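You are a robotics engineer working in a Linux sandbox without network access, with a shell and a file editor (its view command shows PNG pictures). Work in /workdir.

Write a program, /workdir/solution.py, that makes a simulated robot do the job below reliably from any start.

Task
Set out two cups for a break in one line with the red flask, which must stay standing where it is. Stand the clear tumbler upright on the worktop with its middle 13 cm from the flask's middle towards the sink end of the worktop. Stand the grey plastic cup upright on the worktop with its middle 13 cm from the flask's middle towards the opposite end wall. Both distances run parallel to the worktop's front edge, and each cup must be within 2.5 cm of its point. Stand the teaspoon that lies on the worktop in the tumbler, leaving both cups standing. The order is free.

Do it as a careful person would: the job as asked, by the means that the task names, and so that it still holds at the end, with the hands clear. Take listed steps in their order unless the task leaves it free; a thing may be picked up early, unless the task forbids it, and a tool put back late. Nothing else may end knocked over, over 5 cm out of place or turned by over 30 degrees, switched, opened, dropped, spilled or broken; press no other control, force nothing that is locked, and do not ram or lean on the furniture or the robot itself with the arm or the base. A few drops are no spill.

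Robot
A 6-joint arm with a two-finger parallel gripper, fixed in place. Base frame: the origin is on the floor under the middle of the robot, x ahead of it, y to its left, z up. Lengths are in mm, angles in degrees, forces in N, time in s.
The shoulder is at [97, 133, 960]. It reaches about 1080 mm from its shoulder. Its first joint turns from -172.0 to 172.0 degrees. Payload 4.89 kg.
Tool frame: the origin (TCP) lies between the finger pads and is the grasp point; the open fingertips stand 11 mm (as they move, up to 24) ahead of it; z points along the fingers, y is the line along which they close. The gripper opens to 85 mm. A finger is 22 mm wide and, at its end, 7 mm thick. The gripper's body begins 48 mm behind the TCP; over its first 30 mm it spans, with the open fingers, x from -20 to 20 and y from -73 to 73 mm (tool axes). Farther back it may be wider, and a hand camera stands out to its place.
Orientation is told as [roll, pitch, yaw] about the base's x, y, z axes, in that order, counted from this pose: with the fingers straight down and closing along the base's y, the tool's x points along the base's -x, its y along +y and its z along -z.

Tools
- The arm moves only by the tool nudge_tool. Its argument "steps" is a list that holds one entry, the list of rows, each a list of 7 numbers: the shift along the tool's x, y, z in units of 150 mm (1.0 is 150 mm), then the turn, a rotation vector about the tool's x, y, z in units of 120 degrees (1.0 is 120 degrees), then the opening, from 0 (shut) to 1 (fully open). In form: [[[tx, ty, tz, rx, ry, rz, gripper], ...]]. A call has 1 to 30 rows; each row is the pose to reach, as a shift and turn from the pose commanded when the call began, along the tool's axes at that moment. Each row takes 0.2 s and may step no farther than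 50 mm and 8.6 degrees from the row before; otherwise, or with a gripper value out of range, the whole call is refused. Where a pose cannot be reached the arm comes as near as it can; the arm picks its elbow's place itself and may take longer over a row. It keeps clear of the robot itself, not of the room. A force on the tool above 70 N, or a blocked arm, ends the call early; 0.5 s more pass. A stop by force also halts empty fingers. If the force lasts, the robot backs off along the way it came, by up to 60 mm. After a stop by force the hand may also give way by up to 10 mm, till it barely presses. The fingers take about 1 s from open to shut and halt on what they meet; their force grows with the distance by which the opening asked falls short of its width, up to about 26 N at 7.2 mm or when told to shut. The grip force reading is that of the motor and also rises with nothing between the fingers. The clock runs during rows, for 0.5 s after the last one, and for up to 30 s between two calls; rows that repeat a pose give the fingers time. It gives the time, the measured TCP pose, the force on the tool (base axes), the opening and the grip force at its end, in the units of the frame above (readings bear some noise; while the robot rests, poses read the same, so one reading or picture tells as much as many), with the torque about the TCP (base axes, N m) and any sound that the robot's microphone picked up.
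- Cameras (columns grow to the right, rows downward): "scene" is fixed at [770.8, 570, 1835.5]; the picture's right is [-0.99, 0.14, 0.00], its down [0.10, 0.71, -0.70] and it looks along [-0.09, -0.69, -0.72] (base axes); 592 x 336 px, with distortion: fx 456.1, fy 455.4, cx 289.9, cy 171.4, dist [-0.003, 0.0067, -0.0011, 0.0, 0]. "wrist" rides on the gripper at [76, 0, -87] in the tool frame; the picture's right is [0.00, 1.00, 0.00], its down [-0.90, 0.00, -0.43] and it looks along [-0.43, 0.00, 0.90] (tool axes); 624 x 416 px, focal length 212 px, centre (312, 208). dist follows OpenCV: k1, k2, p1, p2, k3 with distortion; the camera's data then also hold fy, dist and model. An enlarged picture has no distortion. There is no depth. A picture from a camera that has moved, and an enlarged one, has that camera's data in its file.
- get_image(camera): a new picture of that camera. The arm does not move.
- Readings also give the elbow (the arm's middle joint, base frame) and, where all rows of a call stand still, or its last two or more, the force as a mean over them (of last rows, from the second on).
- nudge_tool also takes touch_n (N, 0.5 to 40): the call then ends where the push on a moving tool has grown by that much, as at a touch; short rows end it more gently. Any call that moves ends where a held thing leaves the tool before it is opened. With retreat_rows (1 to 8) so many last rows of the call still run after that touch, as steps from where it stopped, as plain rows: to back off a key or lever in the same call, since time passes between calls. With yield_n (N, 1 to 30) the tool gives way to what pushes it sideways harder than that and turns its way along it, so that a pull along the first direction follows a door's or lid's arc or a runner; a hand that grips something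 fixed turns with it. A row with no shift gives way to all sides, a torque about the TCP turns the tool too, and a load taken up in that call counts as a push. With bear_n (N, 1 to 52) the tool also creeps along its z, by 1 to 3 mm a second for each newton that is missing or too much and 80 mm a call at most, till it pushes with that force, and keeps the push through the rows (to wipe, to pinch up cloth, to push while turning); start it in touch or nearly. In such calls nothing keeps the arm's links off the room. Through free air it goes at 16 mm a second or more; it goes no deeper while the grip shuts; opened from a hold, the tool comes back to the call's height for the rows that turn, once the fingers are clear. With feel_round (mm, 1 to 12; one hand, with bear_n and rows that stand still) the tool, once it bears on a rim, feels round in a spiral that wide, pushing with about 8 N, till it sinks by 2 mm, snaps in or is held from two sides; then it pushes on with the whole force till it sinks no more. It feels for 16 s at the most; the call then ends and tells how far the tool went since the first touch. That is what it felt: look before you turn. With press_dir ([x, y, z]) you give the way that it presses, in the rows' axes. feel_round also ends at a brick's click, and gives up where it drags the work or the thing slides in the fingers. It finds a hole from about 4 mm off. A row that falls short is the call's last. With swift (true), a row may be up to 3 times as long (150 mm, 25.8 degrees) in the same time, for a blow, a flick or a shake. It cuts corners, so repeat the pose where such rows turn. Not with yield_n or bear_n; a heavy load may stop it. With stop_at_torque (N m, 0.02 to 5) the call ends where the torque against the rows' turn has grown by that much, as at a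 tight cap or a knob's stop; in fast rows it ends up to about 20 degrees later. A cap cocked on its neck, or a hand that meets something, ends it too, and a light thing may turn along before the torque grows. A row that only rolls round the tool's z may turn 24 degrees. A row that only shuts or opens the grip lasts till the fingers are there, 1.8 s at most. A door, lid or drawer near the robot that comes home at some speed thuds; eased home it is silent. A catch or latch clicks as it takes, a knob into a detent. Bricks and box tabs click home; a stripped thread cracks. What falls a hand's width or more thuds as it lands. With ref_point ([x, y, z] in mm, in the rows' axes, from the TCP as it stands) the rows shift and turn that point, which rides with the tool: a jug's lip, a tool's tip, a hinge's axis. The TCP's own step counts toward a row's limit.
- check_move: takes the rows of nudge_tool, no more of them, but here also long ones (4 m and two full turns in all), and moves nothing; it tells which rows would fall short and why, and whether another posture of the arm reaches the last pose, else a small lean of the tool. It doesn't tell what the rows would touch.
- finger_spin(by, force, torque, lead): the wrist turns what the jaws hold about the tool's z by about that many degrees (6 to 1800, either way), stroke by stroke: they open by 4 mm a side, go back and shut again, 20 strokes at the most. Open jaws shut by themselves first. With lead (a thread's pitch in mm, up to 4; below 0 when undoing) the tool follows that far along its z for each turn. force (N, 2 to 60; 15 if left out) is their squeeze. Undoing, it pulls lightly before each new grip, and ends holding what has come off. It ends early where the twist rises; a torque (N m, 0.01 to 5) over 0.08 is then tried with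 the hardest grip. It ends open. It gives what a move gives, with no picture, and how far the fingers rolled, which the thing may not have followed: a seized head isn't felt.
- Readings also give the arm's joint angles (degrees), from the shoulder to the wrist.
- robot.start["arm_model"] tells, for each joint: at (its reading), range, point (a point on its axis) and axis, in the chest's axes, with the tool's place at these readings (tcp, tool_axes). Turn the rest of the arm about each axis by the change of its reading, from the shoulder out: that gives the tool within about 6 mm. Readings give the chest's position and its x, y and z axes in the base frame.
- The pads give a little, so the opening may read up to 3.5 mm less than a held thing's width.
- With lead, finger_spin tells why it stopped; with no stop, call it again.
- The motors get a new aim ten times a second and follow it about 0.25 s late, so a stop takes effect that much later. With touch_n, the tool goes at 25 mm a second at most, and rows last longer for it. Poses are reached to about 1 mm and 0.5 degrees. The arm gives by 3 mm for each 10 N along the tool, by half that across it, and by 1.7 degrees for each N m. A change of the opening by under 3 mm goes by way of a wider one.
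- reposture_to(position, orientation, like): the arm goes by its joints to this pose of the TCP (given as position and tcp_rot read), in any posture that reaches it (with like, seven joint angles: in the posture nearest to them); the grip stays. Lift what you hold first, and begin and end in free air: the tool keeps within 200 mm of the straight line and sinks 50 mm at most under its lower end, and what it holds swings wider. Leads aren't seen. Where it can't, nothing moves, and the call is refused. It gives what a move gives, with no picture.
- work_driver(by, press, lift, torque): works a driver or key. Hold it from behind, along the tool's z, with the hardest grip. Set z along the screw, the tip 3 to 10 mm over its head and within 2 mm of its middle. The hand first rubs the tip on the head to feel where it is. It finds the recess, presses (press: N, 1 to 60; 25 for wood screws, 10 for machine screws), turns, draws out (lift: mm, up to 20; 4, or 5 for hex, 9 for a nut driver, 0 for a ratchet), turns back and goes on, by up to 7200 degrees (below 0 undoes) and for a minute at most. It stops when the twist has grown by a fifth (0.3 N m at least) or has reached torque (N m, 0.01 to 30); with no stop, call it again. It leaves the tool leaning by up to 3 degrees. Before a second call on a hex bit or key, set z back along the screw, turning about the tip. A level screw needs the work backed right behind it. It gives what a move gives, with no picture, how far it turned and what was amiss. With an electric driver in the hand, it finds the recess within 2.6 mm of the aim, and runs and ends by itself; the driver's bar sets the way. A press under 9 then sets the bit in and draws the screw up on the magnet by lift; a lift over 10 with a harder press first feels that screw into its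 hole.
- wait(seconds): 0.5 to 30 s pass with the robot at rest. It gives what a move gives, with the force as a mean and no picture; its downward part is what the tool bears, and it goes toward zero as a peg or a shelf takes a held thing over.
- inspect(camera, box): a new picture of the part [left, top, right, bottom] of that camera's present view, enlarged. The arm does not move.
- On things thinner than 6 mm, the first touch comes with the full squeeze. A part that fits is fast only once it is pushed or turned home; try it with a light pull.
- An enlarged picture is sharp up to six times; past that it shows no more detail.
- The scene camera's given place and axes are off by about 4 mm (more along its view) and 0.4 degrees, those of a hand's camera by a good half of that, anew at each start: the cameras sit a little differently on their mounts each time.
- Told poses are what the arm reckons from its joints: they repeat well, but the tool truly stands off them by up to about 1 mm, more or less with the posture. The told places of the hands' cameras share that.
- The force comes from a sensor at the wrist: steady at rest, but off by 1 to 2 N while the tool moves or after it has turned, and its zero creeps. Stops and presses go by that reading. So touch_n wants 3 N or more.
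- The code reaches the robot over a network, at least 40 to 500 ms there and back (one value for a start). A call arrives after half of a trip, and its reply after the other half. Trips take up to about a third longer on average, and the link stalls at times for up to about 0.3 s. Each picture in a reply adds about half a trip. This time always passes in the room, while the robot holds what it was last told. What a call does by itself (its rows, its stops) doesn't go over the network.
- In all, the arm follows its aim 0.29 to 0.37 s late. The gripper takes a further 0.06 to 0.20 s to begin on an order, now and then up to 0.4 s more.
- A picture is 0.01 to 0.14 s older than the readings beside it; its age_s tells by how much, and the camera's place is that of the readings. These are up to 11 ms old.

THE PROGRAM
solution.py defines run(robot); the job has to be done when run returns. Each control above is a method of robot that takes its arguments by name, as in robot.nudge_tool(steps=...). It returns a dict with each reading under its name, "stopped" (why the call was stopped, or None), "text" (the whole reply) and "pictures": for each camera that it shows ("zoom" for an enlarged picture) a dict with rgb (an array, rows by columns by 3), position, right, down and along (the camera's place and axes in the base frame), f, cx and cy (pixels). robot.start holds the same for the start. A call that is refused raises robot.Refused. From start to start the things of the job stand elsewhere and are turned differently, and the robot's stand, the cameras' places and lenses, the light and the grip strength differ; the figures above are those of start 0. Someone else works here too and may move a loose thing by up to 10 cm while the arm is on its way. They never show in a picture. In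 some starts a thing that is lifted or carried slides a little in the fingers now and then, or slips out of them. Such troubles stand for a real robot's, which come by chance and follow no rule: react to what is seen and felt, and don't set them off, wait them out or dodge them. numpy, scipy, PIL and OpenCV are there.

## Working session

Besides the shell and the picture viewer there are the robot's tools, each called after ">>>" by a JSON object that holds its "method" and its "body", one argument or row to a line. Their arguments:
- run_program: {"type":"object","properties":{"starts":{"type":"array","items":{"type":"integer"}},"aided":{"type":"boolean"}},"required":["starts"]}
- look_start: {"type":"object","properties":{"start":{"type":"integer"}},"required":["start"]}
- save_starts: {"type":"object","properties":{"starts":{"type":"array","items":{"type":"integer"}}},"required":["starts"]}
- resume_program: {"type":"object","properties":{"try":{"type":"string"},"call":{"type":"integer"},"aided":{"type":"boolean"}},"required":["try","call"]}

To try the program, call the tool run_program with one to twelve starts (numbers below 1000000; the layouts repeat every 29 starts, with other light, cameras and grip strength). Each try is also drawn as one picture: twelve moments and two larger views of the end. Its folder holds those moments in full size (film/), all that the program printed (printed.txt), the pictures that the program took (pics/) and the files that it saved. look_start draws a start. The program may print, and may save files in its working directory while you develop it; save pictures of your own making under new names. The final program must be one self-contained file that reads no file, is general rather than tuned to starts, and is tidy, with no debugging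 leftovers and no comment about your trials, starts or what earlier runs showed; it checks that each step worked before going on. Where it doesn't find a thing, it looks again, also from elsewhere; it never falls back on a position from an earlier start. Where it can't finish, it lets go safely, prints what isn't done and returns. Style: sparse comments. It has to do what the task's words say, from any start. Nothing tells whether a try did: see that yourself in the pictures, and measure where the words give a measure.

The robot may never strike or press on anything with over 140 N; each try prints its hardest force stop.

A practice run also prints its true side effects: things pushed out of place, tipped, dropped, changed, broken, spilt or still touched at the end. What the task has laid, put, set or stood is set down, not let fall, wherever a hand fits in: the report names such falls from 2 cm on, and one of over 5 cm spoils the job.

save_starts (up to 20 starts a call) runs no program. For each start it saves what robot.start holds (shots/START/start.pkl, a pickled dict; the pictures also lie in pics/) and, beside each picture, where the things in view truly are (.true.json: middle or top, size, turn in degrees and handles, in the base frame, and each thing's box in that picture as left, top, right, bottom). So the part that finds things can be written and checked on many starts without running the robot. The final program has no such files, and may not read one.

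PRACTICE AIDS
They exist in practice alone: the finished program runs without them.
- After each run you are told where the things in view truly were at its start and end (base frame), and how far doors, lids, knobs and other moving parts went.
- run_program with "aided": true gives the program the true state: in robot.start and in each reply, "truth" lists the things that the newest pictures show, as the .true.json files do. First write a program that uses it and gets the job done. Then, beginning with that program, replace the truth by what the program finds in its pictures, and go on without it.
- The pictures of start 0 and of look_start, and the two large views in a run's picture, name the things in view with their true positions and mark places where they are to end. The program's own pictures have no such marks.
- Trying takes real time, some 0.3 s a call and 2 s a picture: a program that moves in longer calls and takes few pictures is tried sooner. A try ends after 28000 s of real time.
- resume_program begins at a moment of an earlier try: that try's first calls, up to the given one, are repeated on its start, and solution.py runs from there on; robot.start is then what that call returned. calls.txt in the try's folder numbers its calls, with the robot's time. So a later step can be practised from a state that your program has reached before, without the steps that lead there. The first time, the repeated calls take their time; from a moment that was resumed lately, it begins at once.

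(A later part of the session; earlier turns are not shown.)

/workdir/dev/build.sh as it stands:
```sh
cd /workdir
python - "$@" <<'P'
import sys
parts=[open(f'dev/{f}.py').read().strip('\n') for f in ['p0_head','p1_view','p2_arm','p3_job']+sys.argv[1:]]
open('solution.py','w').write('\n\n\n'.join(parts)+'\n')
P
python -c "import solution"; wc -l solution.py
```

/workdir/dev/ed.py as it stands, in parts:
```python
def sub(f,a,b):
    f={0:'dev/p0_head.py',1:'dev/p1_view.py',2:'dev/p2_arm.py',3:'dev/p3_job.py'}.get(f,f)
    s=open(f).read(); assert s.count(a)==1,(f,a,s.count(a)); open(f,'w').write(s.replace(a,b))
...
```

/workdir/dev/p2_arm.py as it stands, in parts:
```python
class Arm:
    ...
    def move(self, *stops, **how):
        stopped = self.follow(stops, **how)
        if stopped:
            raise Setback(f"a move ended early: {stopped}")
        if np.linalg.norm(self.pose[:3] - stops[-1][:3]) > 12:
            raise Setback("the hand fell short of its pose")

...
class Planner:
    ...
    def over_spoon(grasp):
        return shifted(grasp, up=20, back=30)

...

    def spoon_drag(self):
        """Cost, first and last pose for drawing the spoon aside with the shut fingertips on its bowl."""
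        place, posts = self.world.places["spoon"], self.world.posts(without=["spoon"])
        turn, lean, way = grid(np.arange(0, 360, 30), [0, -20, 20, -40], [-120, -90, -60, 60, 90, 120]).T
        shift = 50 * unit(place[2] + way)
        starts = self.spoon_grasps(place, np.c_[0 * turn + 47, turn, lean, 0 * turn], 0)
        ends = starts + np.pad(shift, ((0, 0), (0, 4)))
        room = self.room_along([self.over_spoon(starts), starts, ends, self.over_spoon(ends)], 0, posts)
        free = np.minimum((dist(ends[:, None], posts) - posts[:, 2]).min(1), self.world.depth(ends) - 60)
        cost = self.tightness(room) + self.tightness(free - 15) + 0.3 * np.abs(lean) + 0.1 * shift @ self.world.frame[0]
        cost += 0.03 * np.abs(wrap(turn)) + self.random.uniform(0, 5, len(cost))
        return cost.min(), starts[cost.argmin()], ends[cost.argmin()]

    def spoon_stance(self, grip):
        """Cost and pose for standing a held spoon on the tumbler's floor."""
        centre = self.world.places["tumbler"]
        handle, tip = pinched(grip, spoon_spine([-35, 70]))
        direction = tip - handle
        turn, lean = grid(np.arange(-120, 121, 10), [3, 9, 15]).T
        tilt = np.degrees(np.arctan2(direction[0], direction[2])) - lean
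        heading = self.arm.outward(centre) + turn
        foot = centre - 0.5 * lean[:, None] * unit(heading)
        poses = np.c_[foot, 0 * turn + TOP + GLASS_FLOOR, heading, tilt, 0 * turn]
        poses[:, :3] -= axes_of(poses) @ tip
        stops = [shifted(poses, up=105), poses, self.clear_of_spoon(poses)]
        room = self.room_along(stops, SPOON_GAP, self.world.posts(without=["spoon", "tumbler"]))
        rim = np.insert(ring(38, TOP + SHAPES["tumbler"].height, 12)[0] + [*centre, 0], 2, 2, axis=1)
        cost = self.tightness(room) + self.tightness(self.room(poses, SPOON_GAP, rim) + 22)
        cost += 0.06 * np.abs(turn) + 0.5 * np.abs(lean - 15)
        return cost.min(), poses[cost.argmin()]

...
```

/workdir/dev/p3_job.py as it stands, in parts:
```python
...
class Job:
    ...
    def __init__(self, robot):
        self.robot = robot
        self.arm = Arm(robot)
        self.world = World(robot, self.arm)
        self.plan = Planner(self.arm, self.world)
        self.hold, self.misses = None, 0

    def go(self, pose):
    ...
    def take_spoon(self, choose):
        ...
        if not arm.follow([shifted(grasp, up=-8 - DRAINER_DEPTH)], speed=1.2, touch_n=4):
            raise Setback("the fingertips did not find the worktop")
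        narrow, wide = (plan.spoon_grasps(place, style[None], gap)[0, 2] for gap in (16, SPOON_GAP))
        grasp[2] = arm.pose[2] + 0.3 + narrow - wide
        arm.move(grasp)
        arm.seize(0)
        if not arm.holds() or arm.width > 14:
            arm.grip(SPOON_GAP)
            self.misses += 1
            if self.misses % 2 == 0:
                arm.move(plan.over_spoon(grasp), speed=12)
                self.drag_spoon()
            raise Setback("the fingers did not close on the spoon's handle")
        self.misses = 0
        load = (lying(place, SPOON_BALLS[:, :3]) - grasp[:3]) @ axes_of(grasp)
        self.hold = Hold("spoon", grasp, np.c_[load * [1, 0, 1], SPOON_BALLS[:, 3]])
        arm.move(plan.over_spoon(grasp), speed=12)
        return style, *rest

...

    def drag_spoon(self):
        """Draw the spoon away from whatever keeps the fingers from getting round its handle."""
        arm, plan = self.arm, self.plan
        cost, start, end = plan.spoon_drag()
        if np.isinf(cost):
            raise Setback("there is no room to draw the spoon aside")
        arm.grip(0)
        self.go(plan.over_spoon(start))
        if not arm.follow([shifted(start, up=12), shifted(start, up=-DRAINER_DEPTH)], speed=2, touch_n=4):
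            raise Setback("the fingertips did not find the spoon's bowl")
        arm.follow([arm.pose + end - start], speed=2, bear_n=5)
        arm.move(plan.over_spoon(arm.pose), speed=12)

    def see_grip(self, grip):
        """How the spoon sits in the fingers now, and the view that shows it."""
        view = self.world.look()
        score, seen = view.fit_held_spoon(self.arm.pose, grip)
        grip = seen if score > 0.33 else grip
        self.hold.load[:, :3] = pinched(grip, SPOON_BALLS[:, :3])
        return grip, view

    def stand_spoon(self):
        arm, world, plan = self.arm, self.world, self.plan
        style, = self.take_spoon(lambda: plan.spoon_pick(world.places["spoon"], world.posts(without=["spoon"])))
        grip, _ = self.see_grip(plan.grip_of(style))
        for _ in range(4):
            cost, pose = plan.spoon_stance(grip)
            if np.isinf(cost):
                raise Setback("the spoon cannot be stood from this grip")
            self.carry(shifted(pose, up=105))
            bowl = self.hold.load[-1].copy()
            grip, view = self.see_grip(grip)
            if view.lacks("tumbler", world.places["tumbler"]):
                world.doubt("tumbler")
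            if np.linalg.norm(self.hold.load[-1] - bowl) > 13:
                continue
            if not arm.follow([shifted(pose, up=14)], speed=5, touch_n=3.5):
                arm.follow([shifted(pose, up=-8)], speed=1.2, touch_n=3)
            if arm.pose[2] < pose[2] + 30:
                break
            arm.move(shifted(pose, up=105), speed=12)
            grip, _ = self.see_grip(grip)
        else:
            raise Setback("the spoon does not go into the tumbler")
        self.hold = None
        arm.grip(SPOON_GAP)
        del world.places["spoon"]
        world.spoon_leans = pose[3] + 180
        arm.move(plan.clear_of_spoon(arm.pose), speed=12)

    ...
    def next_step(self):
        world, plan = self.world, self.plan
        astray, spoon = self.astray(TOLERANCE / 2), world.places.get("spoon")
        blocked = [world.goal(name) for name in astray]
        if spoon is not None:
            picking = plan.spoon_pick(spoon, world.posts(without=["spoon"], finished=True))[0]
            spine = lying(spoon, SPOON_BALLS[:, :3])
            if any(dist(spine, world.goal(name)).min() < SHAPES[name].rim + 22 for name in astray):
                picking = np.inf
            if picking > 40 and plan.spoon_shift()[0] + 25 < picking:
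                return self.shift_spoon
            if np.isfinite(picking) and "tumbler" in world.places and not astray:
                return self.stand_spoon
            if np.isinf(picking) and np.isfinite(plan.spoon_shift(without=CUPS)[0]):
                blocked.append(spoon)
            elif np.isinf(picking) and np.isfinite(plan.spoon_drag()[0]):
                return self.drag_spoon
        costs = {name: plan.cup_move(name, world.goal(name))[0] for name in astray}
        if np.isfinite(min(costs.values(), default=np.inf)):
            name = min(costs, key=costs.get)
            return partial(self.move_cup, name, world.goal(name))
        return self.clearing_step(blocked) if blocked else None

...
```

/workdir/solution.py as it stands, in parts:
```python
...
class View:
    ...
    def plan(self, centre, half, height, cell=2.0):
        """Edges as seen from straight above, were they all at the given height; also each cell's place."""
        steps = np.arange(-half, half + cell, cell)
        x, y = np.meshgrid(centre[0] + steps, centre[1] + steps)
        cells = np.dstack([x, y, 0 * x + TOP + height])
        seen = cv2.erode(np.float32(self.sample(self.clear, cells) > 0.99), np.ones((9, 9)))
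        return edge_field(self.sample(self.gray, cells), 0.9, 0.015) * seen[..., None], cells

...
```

```bash
cd /workdir && for s in 152 146 165; do echo == $s; grep -n -B3 -A2 "passed its limit" runs/039_start$s/trace.txt | cut -c1-260; done; grep -n "drag_spoon" runs/039_start165/trace.txt | cut -c1-250 | head -24
```

```text
== 152
349-    220 go<drag_spoon<f<take_spoon<stand_spoon 652.2 13  [953.1, -120.8, 917.7] [-0.1, -39.9, -65.9] F [-0.6, 0.9, 2.3] w 0.0 29.0   
350-    221 drag_spoon<f<take_spoon<stand_spoon 659.1 30 4 [961.6, -138.1, 868.0] [0.0, -40.0, -65.9] F [-0.7, -0.4, 3.2] w 0.0 26.5   
351-    222 drag_spoon<f<take_spoon<stand_spoon 660.5 4 4 [961.3, -137.9, 868.0] [0.3, -40.4, -66.5] F [0.3, -0.3, 0.9] w 0.0 26.2 stopped in row 3: the force on the tool changed by as much a  [0.04, 0.06, -0.02]
352:    223 drag_spoon<f<take_spoon<stand_spoon 665.9 26  [1000.8, -123.1, 866.2] [-0.1, -40.0, -66.2] F [0.0, 0.1, -0.3] w 0.0 29.4 stopped in row 24: the force on the tool passed its limit at  [-0.03, -0.03, 0.0]
353-    224 drag_spoon<f<take_spoon<stand_spoon 668.2 7  [993.6, -105.7, 908.8] [0.0, -40.0, -66.3] F [-0.1, -0.2, -0.9] w 0.0 28.6   
354-Setback: the fingers did not close on the spoon's handle
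== 146
636-    384 drag_spoon<f<take_spoon<stand_spoon 1116.9 30 4 [1058.1, -106.3, 867.4] [0.0, -40.2, -7.1] F [0.3, -0.1, 2.8] w 0.0 31.1   
637-    385 drag_spoon<f<take_spoon<stand_spoon 1118.3 4 4 [1058.3, -105.6, 867.3] [-0.1, -40.0, -6.7] F [0.2, -0.8, 0.7] w 0.0 32.3 stopped in row 3: the force on the tool changed by as much a  [0.02, -0.02, 0.01]
638-    386 drag_spoon<f<take_spoon<stand_spoon 1124.6 27  [1051.2, -125.9, 871.1] [2.5, -42.5, -6.3] F [28.5, 36.0, 25.8] w 0.0 30.9   
639:    387 drag_spoon<f<take_spoon<stand_spoon 1126.3 7  [1048.4, -127.2, 874.3] [3.2, -42.8, -6.4] F [-0.2, 0.0, -0.8] w 0.0 33.0 stopped in row 5: the force on the tool passed its limit at   [0.0, -0.07, -0.05]
640:Setback: a move ended early: stopped in row 5: the force on the tool passed its limit at 86 N (the readings are from after the stop); the commanded pose is now the measured one
641-    388 recover 1129.3 11 8 [1047.7, -127.3, 919.6] [2.5, -42.1, -6.2] F [-1.1, 0.5, 0.0] w 0.0 32.9   
642-    389 go<survey<f<f 1132.9 11  [889.2, -197.8, 1180.1] [0.3, -20.1, -45.4] F [1.1, 3.0, -2.0] w 0.0 32.5   
== 165
227-    154 drag_spoon<f<take_spoon<stand_spoon 412.5 3  [935.4, -60.5, 924.4] [-0.2, 19.9, 138.5] F [0.0, -0.2, -1.0] w 0.0 25.8   
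228-    155 go<drag_spoon<f<take_spoon<stand_spoon 415.6 9  [983.8, -102.0, 923.9] [0.3, 20.1, 139.2] F [0.2, -0.7, -1.0] w 0.0 25.8   
229-    156 drag_spoon<f<take_spoon<stand_spoon 422.2 30 4 [991.2, -110.1, 876.3] [-0.1, 19.9, 138.5] F [0.6, 0.3, 1.3] w 0.0 26.2 stopped in row 29: the force on the tool changed by as much   [-0.05, 0.09, 0.0]
230:    157 drag_spoon<f<take_spoon<stand_spoon 428.5 27  [981.3, -123.3, 873.5] [-5.1, 20.7, 137.8] F [5.0, 3.6, -1.2] w 0.0 25.6 stopped in row 26: the force on the tool passed its limit at  [-0.06, 0.03, -0.09]
231-    158 drag_spoon<f<take_spoon<stand_spoon 431.0 8  [972.6, -117.7, 921.7] [-4.5, 20.7, 138.0] F [0.4, 0.1, -0.1] w 0.0 25.9   
232-Setback: the fingers did not close on the spoon's handle
--
395-    266 go<drag_spoon<f<take_spoon<shift_spoon 739.7 9  [929.2, -41.5, 922.5] [0.1, -0.2, -48.0] F [-0.4, 0.2, -0.4] w 0.0 26.0   
396-    267 drag_spoon<f<take_spoon<shift_spoon 746.7 30 4 [930.0, -42.3, 865.0] [-0.2, 0.2, -48.5] F [-0.4, 0.4, 0.0] w 0.0 25.2   
397-    268 drag_spoon<f<take_spoon<shift_spoon 748.2 4 4 [929.7, -42.2, 864.5] [0.1, -0.3, -48.0] F [0.5, 0.3, 0.4] w 0.0 21.8 stopped in row 3: the force on the tool changed by as much a  [0.0, 0.03, 0.0]
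398:    269 drag_spoon<f<take_spoon<shift_spoon 753.2 26  [919.7, -51.5, 866.9] [4.3, -1.4, -48.1] F [5.8, 0.8, -0.6] w 0.0 25.7 stopped in row 21: the force on the tool passed its limit at  [0.03, 0.1, -0.01]
399-    270 drag_spoon<f<take_spoon<shift_spoon 755.7 8  [917.5, -51.6, 917.0] [3.5, -1.2, -47.9] F [0.1, -0.2, -0.5] w 0.0 25.8   
400-Setback: the fingers did not close on the spoon's handle
--
471-    317 drag_spoon<f<take_spoon<stand_spoon 886.0 3  [944.2, -81.5, 924.2] [-0.4, 20.1, 141.4] F [0.2, -0.5, -0.4] w 0.0 25.2   
472-    318 go<drag_spoon<f<take_spoon<stand_spoon 888.8 8  [995.1, -122.5, 924.2] [0.4, 19.7, 142.2] F [-0.3, 0.1, -0.5] w 0.0 24.7   
473-    319 drag_spoon<f<take_spoon<stand_spoon 895.4 30 4 [1004.1, -128.8, 876.1] [-0.3, 19.9, 141.4] F [0.1, -0.8, 1.2] w 0.0 26.1 stopped in row 29: the force on the tool changed by as much   [0.14, 0.07, 0.04]
474:    320 drag_spoon<f<take_spoon<stand_spoon 900.5 26  [992.2, -134.9, 870.4] [-5.2, 23.1, 140.4] F [5.8, 3.0, -1.5] w 0.0 0.0 stopped in row 22: the force on the tool passed its limit at  [0.05, 0.05, -0.03]
475-    321 drag_spoon<f<take_spoon<stand_spoon 903.1 8  [981.6, -129.1, 918.4] [-4.1, 22.7, 140.8] F [0.9, -0.3, 0.0] w 0.0 0.0   
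476-Setback: the fingers did not close on the spoon's handle
227:    154 drag_spoon<f<take_spoon<stand_spoon 412.5 3  [935.4, -60.5, 924.4] [-0.2, 19.9, 138.5] F [0.0, -0.2, -1.0] w 0.0 25.8   
228:    155 go<drag_spoon<f<take_spoon<stand_spoon 415.6 9  [983.8, -102.0, 923.9] [0.3, 20.1, 139.2] F [0.2, -0.7, -1.0] w 0.0 25.8   
229:    156 drag_spoon<f<take_spoon<stand_spoon 422.2 30 4 [991.2, -110.1, 876.3] [-0.1, 19.9, 138.5] F [0.6, 0.3, 1.3] w 0.0 26.2 stopped in row 29: the force on the tool changed by as much   [-0.05, 0.09, 0.0]
230:    157 drag_spoon<f<take_spoon<stand_spoon 428.5 27  [981.3, -123.3, 873.5] [-5.1, 20.7, 137.8] F [5.0, 3.6, -1.2] w 0.0 25.6 stopped in row 26: the force on the tool passed its limit at  [-0.06, 0.03, -0.09]
231:    158 drag_spoon<f<take_spoon<stand_spoon 431.0 8  [972.6, -117.7, 921.7] [-4.5, 20.7, 138.0] F [0.4, 0.1, -0.1] w 0.0 25.9   
314:    212 drag_spoon<f<take_spoon<stand_spoon 584.3 3  [932.8, -66.9, 923.9] [-0.1, 19.8, 146.1] F [0.0, 0.5, -1.1] w 0.0 25.9   
315:    213 go<drag_spoon<f<take_spoon<stand_spoon 587.7 11  [990.7, -98.5, 923.8] [0.2, 20.0, 116.0] F [-0.8, 0.2, 0.3] w 0.0 25.8   
316:    214 drag_spoon<f<take_spoon<stand_spoon 594.3 30 4 [995.2, -107.4, 875.1] [-0.1, 20.2, 116.4] F [0.4, -0.3, 1.1] w 0.0 25.5 stopped in row 29: the force on the tool changed by as much   [0.06, 0.02, 0.01]
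317:    215 drag_spoon<f<take_spoon<stand_spoon 600.7 27  [991.4, -156.4, 876.1] [-0.2, 20.2, 116.4] F [-0.7, 2.5, 5.1] w 0.0 25.8   
318:    216 drag_spoon<f<take_spoon<stand_spoon 603.2 8  [987.1, -147.7, 923.2] [-0.1, 20.2, 116.4] F [0.8, -0.4, 0.0] w 0.0 25.5   
394:    265 drag_spoon<f<take_spoon<shift_spoon 736.7 3  [964.6, -79.9, 918.0] [-0.1, -14.9, -47.9] F [-0.1, 0.7, -0.3] w 0.0 25.6   
395:    266 go<drag_spoon<f<take_spoon<shift_spoon 739.7 9  [929.2, -41.5, 922.5] [0.1, -0.2, -48.0] F [-0.4, 0.2, -0.4] w 0.0 26.0   
396:    267 drag_spoon<f<take_spoon<shift_spoon 746.7 30 4 [930.0, -42.3, 865.0] [-0.2, 0.2, -48.5] F [-0.4, 0.4, 0.0] w 0.0 25.2   
397:    268 drag_spoon<f<take_spoon<shift_spoon 748.2 4 4 [929.7, -42.2, 864.5] [0.1, -0.3, -48.0] F [0.5, 0.3, 0.4] w 0.0 21.8 stopped in row 3: the force on the tool changed by as much a  [0.0, 0.03, 0.0]
398:    269 drag_spoon<f<take_spoon<shift_spoon 753.2 26  [919.7, -51.5, 866.9] [4.3, -1.4, -48.1] F [5.8, 0.8, -0.6] w 0.0 25.7 stopped in row 21: the force on the tool passed its limit at  [0.03, 0.1, -0.01]
399:    270 drag_spoon<f<take_spoon<shift_spoon 755.7 8  [917.5, -51.6, 917.0] [3.5, -1.2, -47.9] F [0.1, -0.2, -0.5] w 0.0 25.8   
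471:    317 drag_spoon<f<take_spoon<stand_spoon 886.0 3  [944.2, -81.5, 924.2] [-0.4, 20.1, 141.4] F [0.2, -0.5, -0.4] w 0.0 25.2   
472:    318 go<drag_spoon<f<take_spoon<stand_spoon 888.8 8  [995.1, -122.5, 924.2] [0.4, 19.7, 142.2] F [-0.3, 0.1, -0.5] w 0.0 24.7   
473:    319 drag_spoon<f<take_spoon<stand_spoon 895.4 30 4 [1004.1, -128.8, 876.1] [-0.3, 19.9, 141.4] F [0.1, -0.8, 1.2] w 0.0 26.1 stopped in row 29: the force on the tool changed by as much   [0.14, 0.07, 0.04]
474:    320 drag_spoon<f<take_spoon<stand_spoon 900.5 26  [992.2, -134.9, 870.4] [-5.2, 23.1, 140.4] F [5.8, 3.0, -1.5] w 0.0 0.0 stopped in row 22: the force on the tool passed its limit at  [0.05, 0.05, -0.03]
475:    321 drag_spoon<f<take_spoon<stand_spoon 903.1 8  [981.6, -129.1, 918.4] [-4.1, 22.7, 140.8] F [0.9, -0.3, 0.0] w 0.0 0.0   
```

View /workdir/runs/039_start165/film.png

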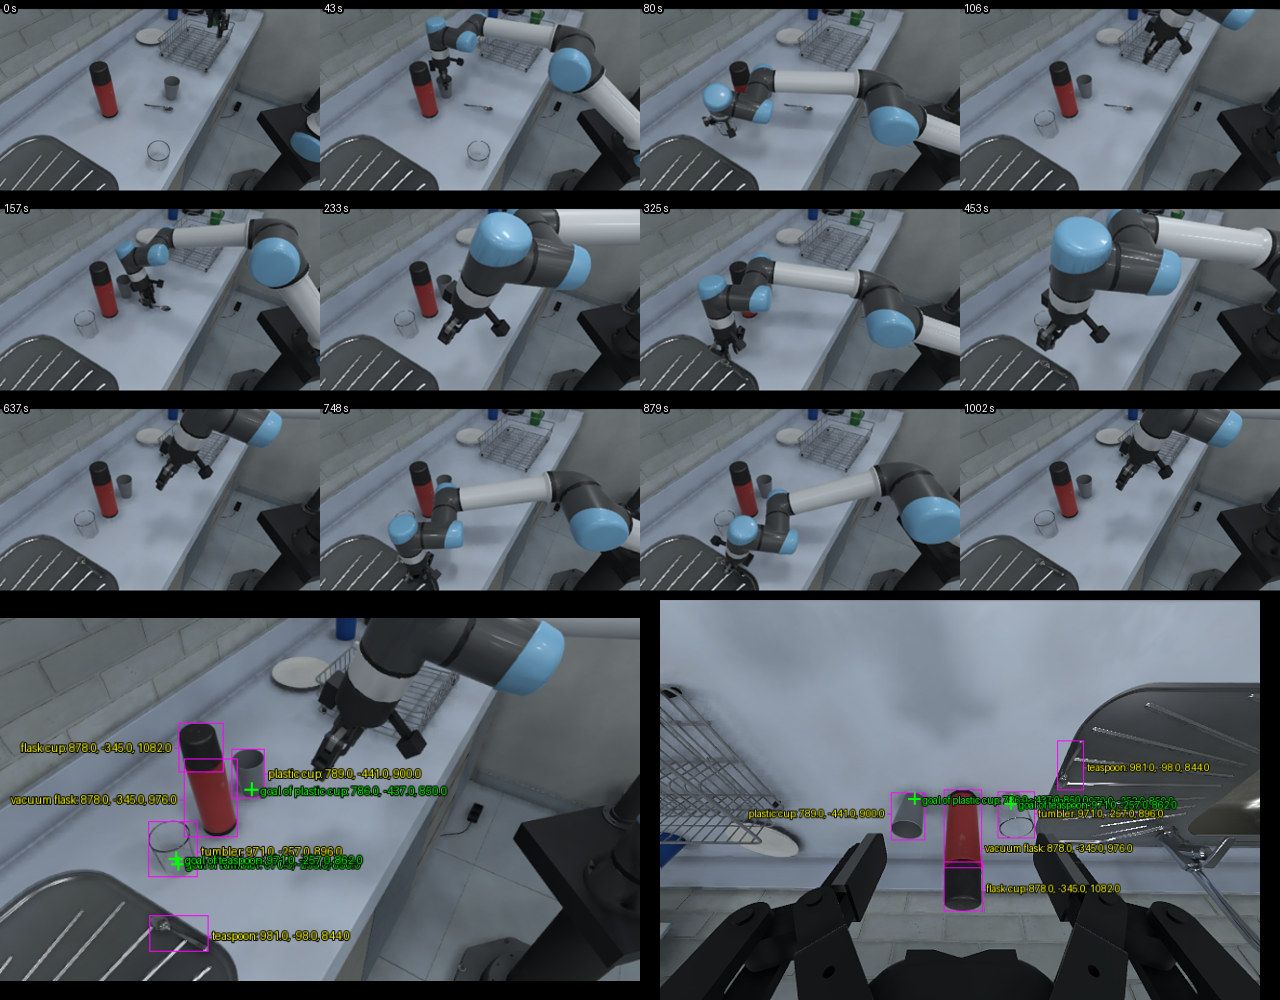

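```bash
cd /workdir && export OMP_NUM_THREADS=1 OPENBLAS_NUM_THREADS=1 && cat dev/ed.py && PYTHONPATH=dev python - <<'E'
import re
p=open('dev/p2_arm.py').read()
a=p.index('    def spoon_drag(self):'); b=p.index('    def spoon_stance(self, grip):')
p=p[:a]+p[b:]
open('dev/p2_arm.py','w').write(p)
p=open('dev/p3_job.py').read()
a=p.index('    def drag_spoon(self):'); b=p.index('    def see_grip(self, grip):')
p=p[:a]+p[b:]
for x,y in [("        self.hold, self.misses = None, 0\n","        self.hold = None\n"),
("""            self.misses += 1
            if self.misses % 2 == 0:
                arm.move(plan.over_spoon(grasp), speed=12)
                self.drag_spoon()
""",""),("        self.misses = 0\n",""),
("""            elif np.isinf(picking) and np.isfinite(plan.spoon_drag()[0]):
                return self.drag_spoon
""","")]:
    assert p.count(x)==1,x
    p=p.replace(x,y)
open('dev/p3_job.py','w').write(p)
E
bash dev/build.sh; awk 'length>120' solution.py; diff dev/old/solution_v4.py solution.py; python -m pyflakes solution.py
```

```text
def sub(f,a,b):
    f={0:'dev/p0_head.py',1:'dev/p1_view.py',2:'dev/p2_arm.py',3:'dev/p3_job.py'}.get(f,f)
    s=open(f).read(); assert s.count(a)==1,(f,a,s.count(a)); open(f,'w').write(s.replace(a,b))
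def span(f,a,z,b):
    f={0:'dev/p0_head.py',1:'dev/p1_view.py',2:'dev/p2_arm.py',3:'dev/p3_job.py'}.get(f,f)
    s=open(f).read(); assert s.count(a)==1,(f,a,s.count(a)); i=s.index(a); j=s.index(z,i) if z else len(s); open(f,'w').write(s[:i]+b+s[j:])
1190 solution.py
24a25
> DRAINER_DEPTH = 14.0
183a185,190
>     def rays(self, step=1):
>         """Base-frame directions through the middles of the picture's squares of step pixels."""
>         pixels = grid(*[np.arange((step - 1) / 2, size, step) for size in self.gray.shape])[:, ::-1]
>         rays = np.c_[(pixels - self.centre) / self.focal, np.ones(len(pixels))] @ self.axes
>         return rays / np.linalg.norm(rays, axis=1, keepdims=True)
> 
186,189c193
<         rows, cols = self.gray.shape
<         pixels = grid(np.arange(1.5, rows, 4), np.arange(1.5, cols, 4))[:, ::-1]
<         rays = np.c_[(pixels - self.centre) / self.focal, np.ones(len(pixels))] @ self.axes
<         rays /= np.linalg.norm(rays, axis=1, keepdims=True)
---
>         (rows, cols), rays = self.gray.shape, self.rays(4)
301a306,307
>         tail, *flanks = (self.sample(self.gray, put(around[48:] + [0, y, 0])) for y in (0, -13, 13))
>         runs_on = clutter[:, 48:] * (0.15 + 0.45 * differs(flanks - tail).min(0))
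305c311
<         return (body - clutter[:, :48].mean(1)).clip(0) * (1 - 0.6 * clutter[:, 48:].mean(1)) * darker * on_light
---
>         return (body - clutter[:, :48].mean(1)).clip(0) * (1 - runs_on.mean(1)) * darker * on_light
319,322c325,326
<     def fit_standing_spoon(self, tumbler):
<         """A straight handle that leans on the rim, and a dark bowl on the tumbler's floor."""
<         bare = np.median(self.sample(self.gray, ring(60, TOP)[0] + [*tumbler, 0]))
< 
---
>     def trace_spoon(self, near):
>         """Fit by the outline alone, which from close by also shows on a dark or shiny ground."""
324,330c328
<             handle = standing(places, spoon_spine(np.arange(-66, 15, 6)))
<             stem, ray = handle[:, 0] - handle[:, -1], handle[:, 7] - self.eye
<             end_on = np.abs(np.sum(stem * ray, 1)) / np.linalg.norm(stem, axis=1) / np.linalg.norm(ray, axis=1)
<             straight = np.median(self.agreement(handle[:, 1:], handle[:, :-1]), 1)
<             bowl = self.sample(self.gray, standing(places, np.r_[spoon_outline(-4)[0][:24], spoon_outline(-9)[0][:24]]))
<             marked = np.interp(np.abs(bowl - bare), [0.1, 0.3], [0, 1]).mean(1)
<             return np.sqrt(marked) * straight * np.interp(end_on, [0.6, 0.9], [1, 0]) * self.shows(handle)
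---
>             return self.match_spoon(partial(lying, places)) + 0.15
332,333c330,342
<         places = [*tumbler, 0] + grid([-6, 0, 6], [-6, 0, 6], np.arange(0, 360, 4))
<         return climb(match, places[match(places).argmax()], [4, 4, 4], 3)
---
>         places = near + grid(np.arange(-15, 16, 3), np.arange(-15, 16, 3), np.arange(-12, 13, 2))
>         return climb(match, places[match(places).argmax()], [2, 2, 2], 3)
> 
>     def match_standing_spoon(self, places):
>         """A straight handle that leans on the rim, and a dark bowl on the tumbler's floor."""
>         handle = standing(places, spoon_spine(np.arange(-66, 15, 6)))
>         stem, ray = handle[:, 0] - handle[:, -1], handle[:, 7] - self.eye
>         end_on = np.abs(np.sum(stem * ray, 1)) / np.linalg.norm(stem, axis=1) / np.linalg.norm(ray, axis=1)
>         straight = np.median(self.agreement(handle[:, 1:], handle[:, :-1]), 1)
>         bare = np.median(self.sample(self.gray, lying(places[0], ring(60, 0)[0])))
>         bowl = self.sample(self.gray, standing(places, np.r_[spoon_outline(-4)[0][:24], spoon_outline(-9)[0][:24]]))
>         marked = np.interp(np.abs(bowl - bare), [0.1, 0.3], [0, 1]).mean(1)
>         return np.sqrt(marked) * straight * np.interp(end_on, [0.6, 0.9], [1, 0])
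383a393,402
>     def search_changes(self, earlier, *area):
>         """Search for the spoon in what differs from an earlier view from here; little does, so a match counts more."""
>         rays = self.rays().reshape(*self.gray.shape, 3)
>         before = earlier.sample(earlier.gray, self.eye + rays * (TOP - self.eye[2]) / np.minimum(rays[..., 2:], -0.1))
>         change = self.gray - before
>         jitter = 0.6 * np.minimum(*[ndimage.morphological_gradient(gray, 3) for gray in (before, self.gray)]) + 0.02
>         view = copy(self)
>         view.gray = -2.3 * ndimage.grey_closing((np.abs(change - np.median(change)) - jitter).clip(0, 0.3), 3)
>         return [(1.25 * score, place) for score, place in view.search("spoon", *area)]
> 
484c503
<     def follow(self, stops, speed=40.0, touch=None):
---
>     def follow(self, stops, speed=40.0, **force):
490c509
<             ramp = 1 if touch else 3
---
>             ramp = 1 if force else 3
501c520
<             reply = self.robot.nudge_tool(steps=[rows.tolist()], **({"touch_n": touch} if touch else {}))
---
>             reply = self.robot.nudge_tool(steps=[rows.tolist()], **force)
737c756
<         self.overviews, self.pad_edges, self.mount_error = [], [], np.zeros(3)
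---
>         self.overviews, self.first_looks, self.pad_edges, self.mount_error = [], [], [], np.zeros(3)
749a769,775
>     def overview(self):
>         view = self.look()
>         self.first_looks = [*self.first_looks, (self.arm.pose, view)][:5]
>         self.overviews = [*self.overviews, copy(view)][-10:]
>         self.find_rack()
>         return view
> 
769c795
<         scores = sum(view.match_rack(corners, self.frame) for view in self.overviews[-10:])
---
>         scores = sum(view.match_rack(corners, self.frame) for view in self.overviews)
832a859,870
>     def fit_standing_spoon(self, views):
>         """One pose has to suit all views that show the tumbler clear of other things, and it takes two of them."""
>         centre = [*self.places["tumbler"], 0]
>         glass = lying(centre, np.r_[ring(25, GLASS_FLOOR)[0], outline("tumbler")[0]])
>         weights = np.array([view.sample(view.clear_worktop, glass).mean() ** 4 for view in views])
> 
>         def match(places):
>             return weights @ [view.match_standing_spoon(places) for view in views] / max(weights.sum(), 2)
> 
>         places = centre + grid([-6, 0, 6], [-6, 0, 6], np.arange(0, 360, 4))
>         return climb(match, places[match(places).argmax()], [4, 4, 4], 3)
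> 
846,848c884,886
<         elif "tumbler" not in missing and (leniency or self.spoon_leans is not None):
<             score, place = best_of(view.fit_standing_spoon(self.places["tumbler"]) for view in views)
<             if score > 0.6 - leniency:
---
>         elif "tumbler" not in missing:
>             score, place = self.fit_standing_spoon(views)
>             if score > 0.52 - 2 * leniency:
858a897,898
>             if name == target == "spoon" and score < GOOD_MATCH[name]:
>                 score, fitted = best_of([(score, fitted), view.trace_spoon(place)])
905c945
<                     arm.move(shifted(arm.pose, up=OVERVIEW - arm.pose[2]), speed=5, touch=5)
---
>                     arm.move(shifted(arm.pose, up=OVERVIEW - arm.pose[2]), speed=5, touch_n=5)
915a956,958
>         lookouts = [(self.plan.viewpoint(spot), None) for spot in spots]
>         # On the drainer, a dropped spoon shows only by how the picture has changed.
>         lookouts[2:2] = world.first_looks
917,918c960,962
<         while spots:
<             self.go(self.plan.viewpoint(spots.pop(0)))
---
>         while lookouts:
>             pose, earlier = lookouts.pop(0)
>             self.go(pose)
920,922c964,965
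<             views.append(world.look())
<             world.overviews.append(copy(views[-1]))
<             world.find_rack()
---
>             views.append(world.overview())
>             area = world.origin + 250 * world.frame[1], 680, world.on_worktop
924c967,969
<                 per_view.append(views[-1].search(name, world.origin + 250 * world.frame[1], 680, world.on_worktop))
---
>                 per_view.append(views[-1].search(name, *area))
>             if earlier:
>                 sightings["spoon"][-1] += views[-1].search_changes(earlier, *area)
928c973,974
<             spots[:0] = next(([last_seen.pop(name)] for name in missing if name in last_seen), [])
---
>             for name in [name for name in missing if name in last_seen][:1]:
>                 lookouts.insert(0, (self.plan.viewpoint(last_seen.pop(name)), None))
967,968c1013,1014
<         self.arm.follow([shifted(pose, up=12)], speed=4, touch=4)
<         if not self.arm.follow([shifted(pose, up=-32)], speed=1.6, touch=4):
---
>         self.arm.follow([shifted(pose, up=12)], speed=4, touch_n=4)
>         if not self.arm.follow([shifted(pose, up=-32)], speed=1.6, touch_n=4):
978c1024
<             if not arm.follow([grasp], speed=4, touch=5):
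---
>             if not arm.follow([grasp], speed=4, touch_n=5):
1004,1005c1050,1051
<         arm.move(plan.over_spoon(grasp), shifted(grasp, up=8), speed=5, touch=6)
<         if not arm.follow([shifted(grasp, up=-8)], speed=1.2, touch=4):
---
>         arm.move(plan.over_spoon(grasp), shifted(grasp, up=8), speed=5, touch_n=6)
>         if not arm.follow([shifted(grasp, up=-8 - DRAINER_DEPTH)], speed=1.2, touch_n=4):
1047,1048c1093,1094
<             if not arm.follow([shifted(pose, up=14)], speed=5, touch=3.5):
<                 arm.follow([shifted(pose, up=-8)], speed=1.2, touch=3)
---
>             if not arm.follow([shifted(pose, up=14)], speed=5, touch_n=3.5):
>                 arm.follow([shifted(pose, up=-8)], speed=1.2, touch_n=3)
1069c1115
<                     arm.follow([shifted(arm.pose, up=TOP - arm.pose[2])], speed=2.5, touch=4)
---
>                     arm.follow([shifted(arm.pose, up=TOP - arm.pose[2])], speed=2.5, touch_n=4)
1076c1122
<         arm.follow([ways[self.plan.room(ways, arm.gap, self.world.posts()).argmax()]], speed=5, touch=8)
---
>         arm.follow([ways[self.plan.room(ways, arm.gap, self.world.posts()).argmax()]], speed=5, touch_n=8)
python3.13: No module named pyflakes
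```

```bash
cd /workdir && for s in 170 142; do echo == $s; grep -E "^(LOOK|WEIGH|STEP|STANDING|Setback|GLANCE)" runs/039_start$s/trace.txt | cut -c1-230 | awk '/Setback/{n++} n>=1' | head -75; done > /tmp/o.txt; sed -n 1,50p /tmp/o.txt
```

```text
== 170
Setback: let go
LOOK 16 survey<f<f {'tumbler': [942, -238, 896, 0, 0], 'cup': [757, -424, 900, 173, 0], 'spoon': [976, -79, 844, -49, 13], 'flask': [844, -325, 976, -135, 0]}
STANDING 0.25 [ 944.2 -231.5  284. ]
WEIGH ['spoon'] {'flask': [0.96], 'tumbler': [0.83, 0.48, 0.46], 'cup': [0.97, 0.47, 0.42], 'spoon': [0.34, 0.25]}
LOOK 17 survey<f<f {'tumbler': [942, -238, 896, 0, 0], 'cup': [757, -424, 900, 173, 0], 'spoon': [976, -79, 844, -49, 13], 'flask': [844, -325, 976, -135, 0]}
STANDING 0.17 [ 933.  -244.8  281.3]
WEIGH ['spoon'] {'flask': [0.31], 'tumbler': [0.57, 0.44, 0.36], 'cup': [0.93, 0.41, 0.32], 'spoon': [0.37, 0.37, 0.34]}
LOOK 18 survey<f<f {'tumbler': [942, -238, 896, 0, 0], 'cup': [757, -424, 900, 173, 0], 'spoon': [976, -79, 844, -49, 13], 'flask': [844, -325, 976, -135, 0]}
STANDING 0.2 [ 940.  -238.3  236.8]
WEIGH ['spoon'] {'flask': [0.63], 'tumbler': [0.77, 0.43, 0.37], 'cup': [0.93, 0.36, 0.32], 'spoon': [0.32, 0.31, 0.3]}
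LOOK 19 survey<f<f {'tumbler': [942, -238, 896, 0, 0], 'cup': [757, -424, 900, 173, 0], 'spoon': [976, -79, 844, -49, 13], 'flask': [844, -325, 976, -135, 0]}
STANDING 0.21 [ 932.9 -240.2  260.5]
WEIGH ['spoon'] {'flask': [0.96], 'tumbler': [0.76, 0.5, 0.45], 'cup': [0.95, 0.36, 0.34], 'spoon': [0.42, 0.33, 0.33]}
LOOK 20 survey<f<f {'tumbler': [942, -238, 896, 0, 0], 'cup': [757, -424, 900, 173, 0], 'spoon': [976, -79, 844, -49, 13], 'flask': [844, -325, 976, -135, 0]}
STANDING 0.27 [ 938.  -234.2  235.8]
WEIGH ['spoon'] {'flask': [0.62], 'tumbler': [0.83, 0.46, 0.36], 'cup': [0.92, 0.34, 0.32], 'spoon': [0.34, 0.33, 0.3]}
LOOK 21 survey<f<f {'tumbler': [942, -238, 896, 0, 0], 'cup': [757, -424, 900, 173, 0], 'spoon': [976, -79, 844, -49, 13], 'flask': [844, -325, 976, -135, 0]}
STANDING 0.22 [ 937.3 -232.9  241.3]
WEIGH ['spoon'] {'flask': [0.87], 'tumbler': [0.78, 0.51, 0.5], 'cup': [0.97, 0.44, 0.35], 'spoon': [0.54, 0.4, 0.36]}
LOOK 22 survey<f<f {'tumbler': [942, -238, 896, 0, 0], 'cup': [757, -424, 900, 173, 0], 'spoon': [976, -79, 844, -49, 13], 'flask': [844, -325, 976, -135, 0]}
STANDING 0.21 [ 937.6 -233.2  241.9]
WEIGH ['spoon'] {'flask': [0.32], 'tumbler': [0.55, 0.54, 0.47], 'cup': [0.92, 0.41, 0.21], 'spoon': [0.42, 0.41, 0.36]}
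LOOK 23 survey<f<f {'tumbler': [942, -238, 896, 0, 0], 'cup': [757, -424, 900, 173, 0], 'spoon': [976, -79, 844, -49, 13], 'flask': [844, -325, 976, -135, 0]}
STANDING 0.21 [ 936.7 -229.9  240.8]
WEIGH ['spoon'] {'flask': [0.96], 'tumbler': [0.82, 0.49, 0.45], 'cup': [0.97, 0.45, 0.39], 'spoon': [0.43, 0.4, 0.37]}
LOOK 24 survey<f<f {'tumbler': [942, -238, 896, 0, 0], 'cup': [757, -424, 900, 173, 0], 'spoon': [976, -79, 844, -49, 13], 'flask': [844, -325, 976, -135, 0]}
STANDING 0.19 [ 937.  -230.   241.3]
WEIGH ['spoon'] {'flask': [0.71], 'tumbler': [0.62, 0.45, 0.45], 'cup': [0.96, 0.5, 0.35], 'spoon': [0.39, 0.37, 0.37]}
LOOK 25 survey<f<f {'tumbler': [942, -238, 896, 0, 0], 'cup': [757, -424, 900, 173, 0], 'spoon': [976, -79, 844, -49, 13], 'flask': [844, -325, 976, -135, 0]}
STANDING 0.17 [ 937.  -232.5  229. ]
WEIGH ['spoon'] {'flask': [0.7], 'tumbler': [0.8, 0.8, 0.42], 'cup': [0.47, 0.33, 0.28], 'spoon': [0.36, 0.35, 0.33]}
LOOK 26 survey<f<f {'tumbler': [942, -238, 896, 0, 0], 'cup': [757, -424, 900, 173, 0], 'spoon': [976, -79, 844, -49, 13], 'flask': [844, -325, 976, -135, 0]}
STANDING 0.16 [ 937.2 -232.6  230.9]
WEIGH ['spoon'] {'flask': [0.98], 'tumbler': [0.54, 0.5, 0.46], 'cup': [0.56, 0.47, 0.46], 'spoon': [0.4, 0.38, 0.33]}
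LOOK 27 survey<f<f {'tumbler': [942, -238, 896, 0, 0], 'cup': [757, -424, 900, 173, 0], 'spoon': [976, -79, 844, -49, 13], 'flask': [844, -325, 976, -135, 0]}
STANDING 0.1 [ 930.3 -245.7  283.6]
WEIGH ['spoon'] {'flask': [0.78], 'tumbler': [0.94, 0.44, 0.39], 'cup': [0.98, 0.38, 0.31], 'spoon': [0.41, 0.37, 0.35]}
LOOK 28 survey<f<f {'tumbler': [942, -238, 896, 0, 0], 'cup': [757, -424, 900, 173, 0], 'spoon': [976, -79, 844, -49, 13], 'flask': [844, -325, 976, -135, 0]}
STANDING 0.09 [ 930.2 -245.5  284.4]
WEIGH ['spoon'] {'flask': [0.83], 'tumbler': [0.89, 0.38, 0.33], 'cup': [0.36, 0.17, 0.17], 'spoon': [0.42, 0.33, 0.32]}
LOOK 29 survey<f<f {'tumbler': [942, -238, 896, 0, 0], 'cup': [757, -424, 900, 173, 0], 'spoon': [976, -79, 844, -49, 13], 'flask': [844, -325, 976, -135, 0]}
STANDING 0.09 [ 930.2 -245.5  284.4]
WEIGH ['spoon'] {'flask': [0.96], 'tumbler': [0.38, 0.34, 0.34], 'cup': [0.95, 0.37, 0.37], 'spoon': [0.45, 0.38, 0.38]}
WEIGH [] {'flask': [0.96], 'tumbler': [0.38, 0.34, 0.34], 'cup': [0.95, 0.37, 0.37], 'spoon': [0.45, 0.38, 0.38]}
STEP move:tumbler(park) {'flask': ([847, -327], 3.8), 'cup': ([759, -426], 2.5), 'spoon': ([1004, -292, 174], 214.5), 'tumbler': ([942, -238], 0.2)} rack [-470.   65.] 44.78405318572759 348.457074719157
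LOOK 30 approach<f<move_cup {'tumbler': [942, -238, 896, 0, 0], 'cup': [757, -424, 900, 173, 0], 'spoon': [976, -79, 844, -49, 13], 'flask': [844, -325, 976, -135, 0]}
GLANCE tumbler {'flask': ([847, -327], 3.8), 'cup': ([759, -426], 2.5), 'spoon': ([1004, -292, 174], 214.5), 'tumbler': ([941, -237], 1.3)}
LOOK 31 approach<f<move_cup {'tumbler': [942, -238, 896, 0, 0], 'cup': [757, -424, 900, 173, 0], 'spoon': [976, -79, 844, -49, 13], 'flask': [844, -325, 976, -135, 0]}
GLANCE tumbler {'flask': ([847, -327], 3.8), 'cup': ([759, -426], 2.5), 'spoon': ([1004, -292, 174], 214.5), 'tumbler': ([940, -237], 2.1)}
```

```bash
cd /workdir && grep -E "^(LOOK|WEIGH|STEP|STANDING|Setback|GLANCE|HELD)" runs/039_start142/trace.txt | cut -c1-230 | awk '/STEP stand_spoon/{n++} n>=4' | head -40
```

```text
STEP stand_spoon {'flask': ([869, -355], 4.0), 'tumbler': ([962, -263], 0.7), 'cup': ([768, -454], 3.2), 'spoon': ([918, -31, 305], 8.6)} rack [-410.  185.] 45.47217388463191 380.00470818501856
LOOK 32 approach<f<take_spoon<stand_spoon {'tumbler': [961, -263, 896, 80, 0], 'cup': [767, -451, 900, 1, 0], 'spoon': [927, -32, 849, -51, 15], 'flask': [866, -352, 976, -135, 0]}
GLANCE spoon {'flask': ([869, -355], 4.0), 'tumbler': ([962, -263], 0.7), 'cup': ([768, -454], 3.2), 'spoon': ([921, -34, 315], 5.8)}
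LOOK 33 approach<f<take_spoon<stand_spoon {'tumbler': [961, -263, 896, 80, 0], 'cup': [767, -451, 900, 1, 0], 'spoon': [927, -32, 849, -51, 15], 'flask': [866, -352, 976, -135, 0]}
GLANCE spoon {'flask': ([869, -355], 4.0), 'tumbler': ([962, -263], 0.7), 'cup': ([768, -454], 3.2), 'spoon': ([922, -28, 310], 6.4)}
LOOK 34 approach<f<take_spoon<stand_spoon {'tumbler': [961, -263, 896, 80, 0], 'cup': [767, -451, 900, 1, 0], 'spoon': [927, -32, 849, -51, 15], 'flask': [866, -352, 976, -135, 0]}
GLANCE spoon {'flask': ([869, -355], 4.0), 'tumbler': ([962, -263], 0.7), 'cup': ([768, -454], 3.2), 'spoon': ([923, -29, 310], 5.2)}
LOOK 35 see_grip<stand_spoon {'tumbler': [961, -263, 896, 80, 0], 'cup': [767, -451, 900, 1, 0], 'spoon': [918, -25, 898, -52, 14], 'flask': [866, -352, 976, -135, 0]}
HELD [-13.  70.   0.] 0.36 [-15.   71.   -3.7]
LOOK 36 see_grip<stand_spoon {'tumbler': [961, -263, 896, 80, 0], 'cup': [767, -451, 900, 1, 0], 'spoon': [979, -279, 1026, -28, 97], 'flask': [866, -352, 976, -135, 0]}
HELD [-15.   71.   -3.7] 0.19 [-5.  71.  -3.7]
LOOK 37 survey<f<f {'tumbler': [961, -263, 896, 80, 0], 'cup': [767, -451, 900, 1, 0], 'spoon': [976, -277, 932, -26, 95], 'flask': [866, -352, 976, -135, 0]}
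STANDING 0.21 [ 972.4 -272.1  169. ]
WEIGH ['spoon'] {'flask': [0.89], 'tumbler': [0.84, 0.47, 0.39], 'cup': [0.97, 0.37, 0.33], 'spoon': [0.39, 0.3, 0.28]}
LOOK 38 survey<f<f {'tumbler': [961, -263, 896, 80, 0], 'cup': [767, -451, 900, 1, 0], 'spoon': [976, -277, 932, -26, 95], 'flask': [866, -352, 976, -135, 0]}
STANDING 0.3 [ 955.  -268.3   14.3]
WEIGH ['spoon'] {'flask': [0.63], 'tumbler': [0.6, 0.47, 0.41], 'cup': [0.92, 0.36, 0.24], 'spoon': [0.34, 0.33, 0.32]}
LOOK 39 survey<f<f {'tumbler': [961, -263, 896, 80, 0], 'cup': [767, -451, 900, 1, 0], 'spoon': [976, -277, 932, -26, 95], 'flask': [866, -352, 976, -135, 0]}
STANDING 0.32 [ 959.4 -266.3  142.9]
WEIGH ['spoon'] {'flask': [0.96], 'tumbler': [0.65, 0.47, 0.38], 'cup': [0.96, 0.36, 0.26], 'spoon': [0.55, 0.31, 0.31]}
LOOK 40 survey<f<f {'tumbler': [961, -263, 896, 80, 0], 'cup': [767, -451, 900, 1, 0], 'spoon': [976, -277, 932, -26, 95], 'flask': [866, -352, 976, -135, 0]}
STANDING 0.32 [ 962.  -269.3  141.9]
WEIGH ['spoon'] {'flask': [0.61], 'tumbler': [0.66, 0.49, 0.4], 'cup': [0.92, 0.35, 0.27], 'spoon': [0.34, 0.34, 0.34]}
LOOK 41 survey<f<f {'tumbler': [961, -263, 896, 80, 0], 'cup': [767, -451, 900, 1, 0], 'spoon': [976, -277, 932, -26, 95], 'flask': [866, -352, 976, -135, 0]}
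STANDING 0.37 [ 953.2 -262.5  146.7]
WEIGH ['spoon'] {'flask': [0.96], 'tumbler': [0.77, 0.48, 0.48], 'cup': [0.97, 0.43, 0.37], 'spoon': [0.53, 0.49, 0.4]}
LOOK 42 survey<f<f {'tumbler': [961, -263, 896, 80, 0], 'cup': [767, -451, 900, 1, 0], 'spoon': [976, -277, 932, -26, 95], 'flask': [866, -352, 976, -135, 0]}
STANDING 0.38 [ 951.7 -259.   145.4]
WEIGH ['spoon'] {'flask': [0.93], 'tumbler': [0.8, 0.49, 0.46], 'cup': [0.97, 0.39, 0.35], 'spoon': [0.45, 0.42, 0.32]}
LOOK 43 survey<f<f {'tumbler': [961, -263, 896, 80, 0], 'cup': [767, -451, 900, 1, 0], 'spoon': [976, -277, 932, -26, 95], 'flask': [866, -352, 976, -135, 0]}
WEIGH [] {'flask': [0.94], 'tumbler': [0.79, 0.51, 0.48], 'cup': [0.98, 0.3, 0.29], 'spoon': [0.63, 0.44, 0.34]}
STEP move:tumbler(park) {'flask': ([869, -354], 3.4), 'tumbler': ([962, -262], 0.9), 'cup': ([768, -453], 2.1), 'spoon': ([1055, -290, 172], 80.5)} rack [-410.  185.] 45.47217388463191 379.4167854511853
LOOK 44 approach<f<move_cup {'tumbler': [961, -263, 896, 80, 0], 'cup': [767, -451, 900, 1, 0], 'spoon': [976, -277, 932, -26, 95], 'flask': [866, -352, 976, -135, 0]}
GLANCE tumbler {'flask': ([869, -354], 3.4), 'tumbler': ([961, -261], 1.7), 'cup': ([768, -453], 2.1), 'spoon': ([1055, -290, 172], 80.5)}
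LOOK 45 approach<f<move_cup {'tumbler': [961, -263, 896, 80, 0], 'cup': [767, -451, 900, 1, 0], 'spoon': [976, -277, 932, -26, 95], 'flask': [866, -352, 976, -135, 0]}
GLANCE tumbler {'flask': ([869, -354], 3.4), 'tumbler': ([961, -261], 1.9), 'cup': ([768, -453], 2.1), 'spoon': ([1055, -290, 172], 80.5)}
LOOK 46 survey<f<f {'tumbler': [822, -126, 896, 135, 0], 'cup': [767, -451, 900, 1, 0], 'spoon': [842, -121, 932, 28, 95], 'flask': [866, -352, 976, -135, 0]}
WEIGH ['tumbler', 'spoon'] {'flask': [0.91], 'tumbler': [0.55, 0.46, 0.38], 'cup': [0.96, 0.4, 0.29], 'spoon': [0.31, 0.29, 0.23]}
LOOK 47 survey<f<f {'tumbler': [822, -126, 896, 135, 0], 'cup': [767, -451, 900, 1, 0], 'spoon': [842, -121, 932, 28, 95], 'flask': [866, -352, 976, -135, 0]}
STANDING 0.24 [ 832.1 -123.9  152.5]
```

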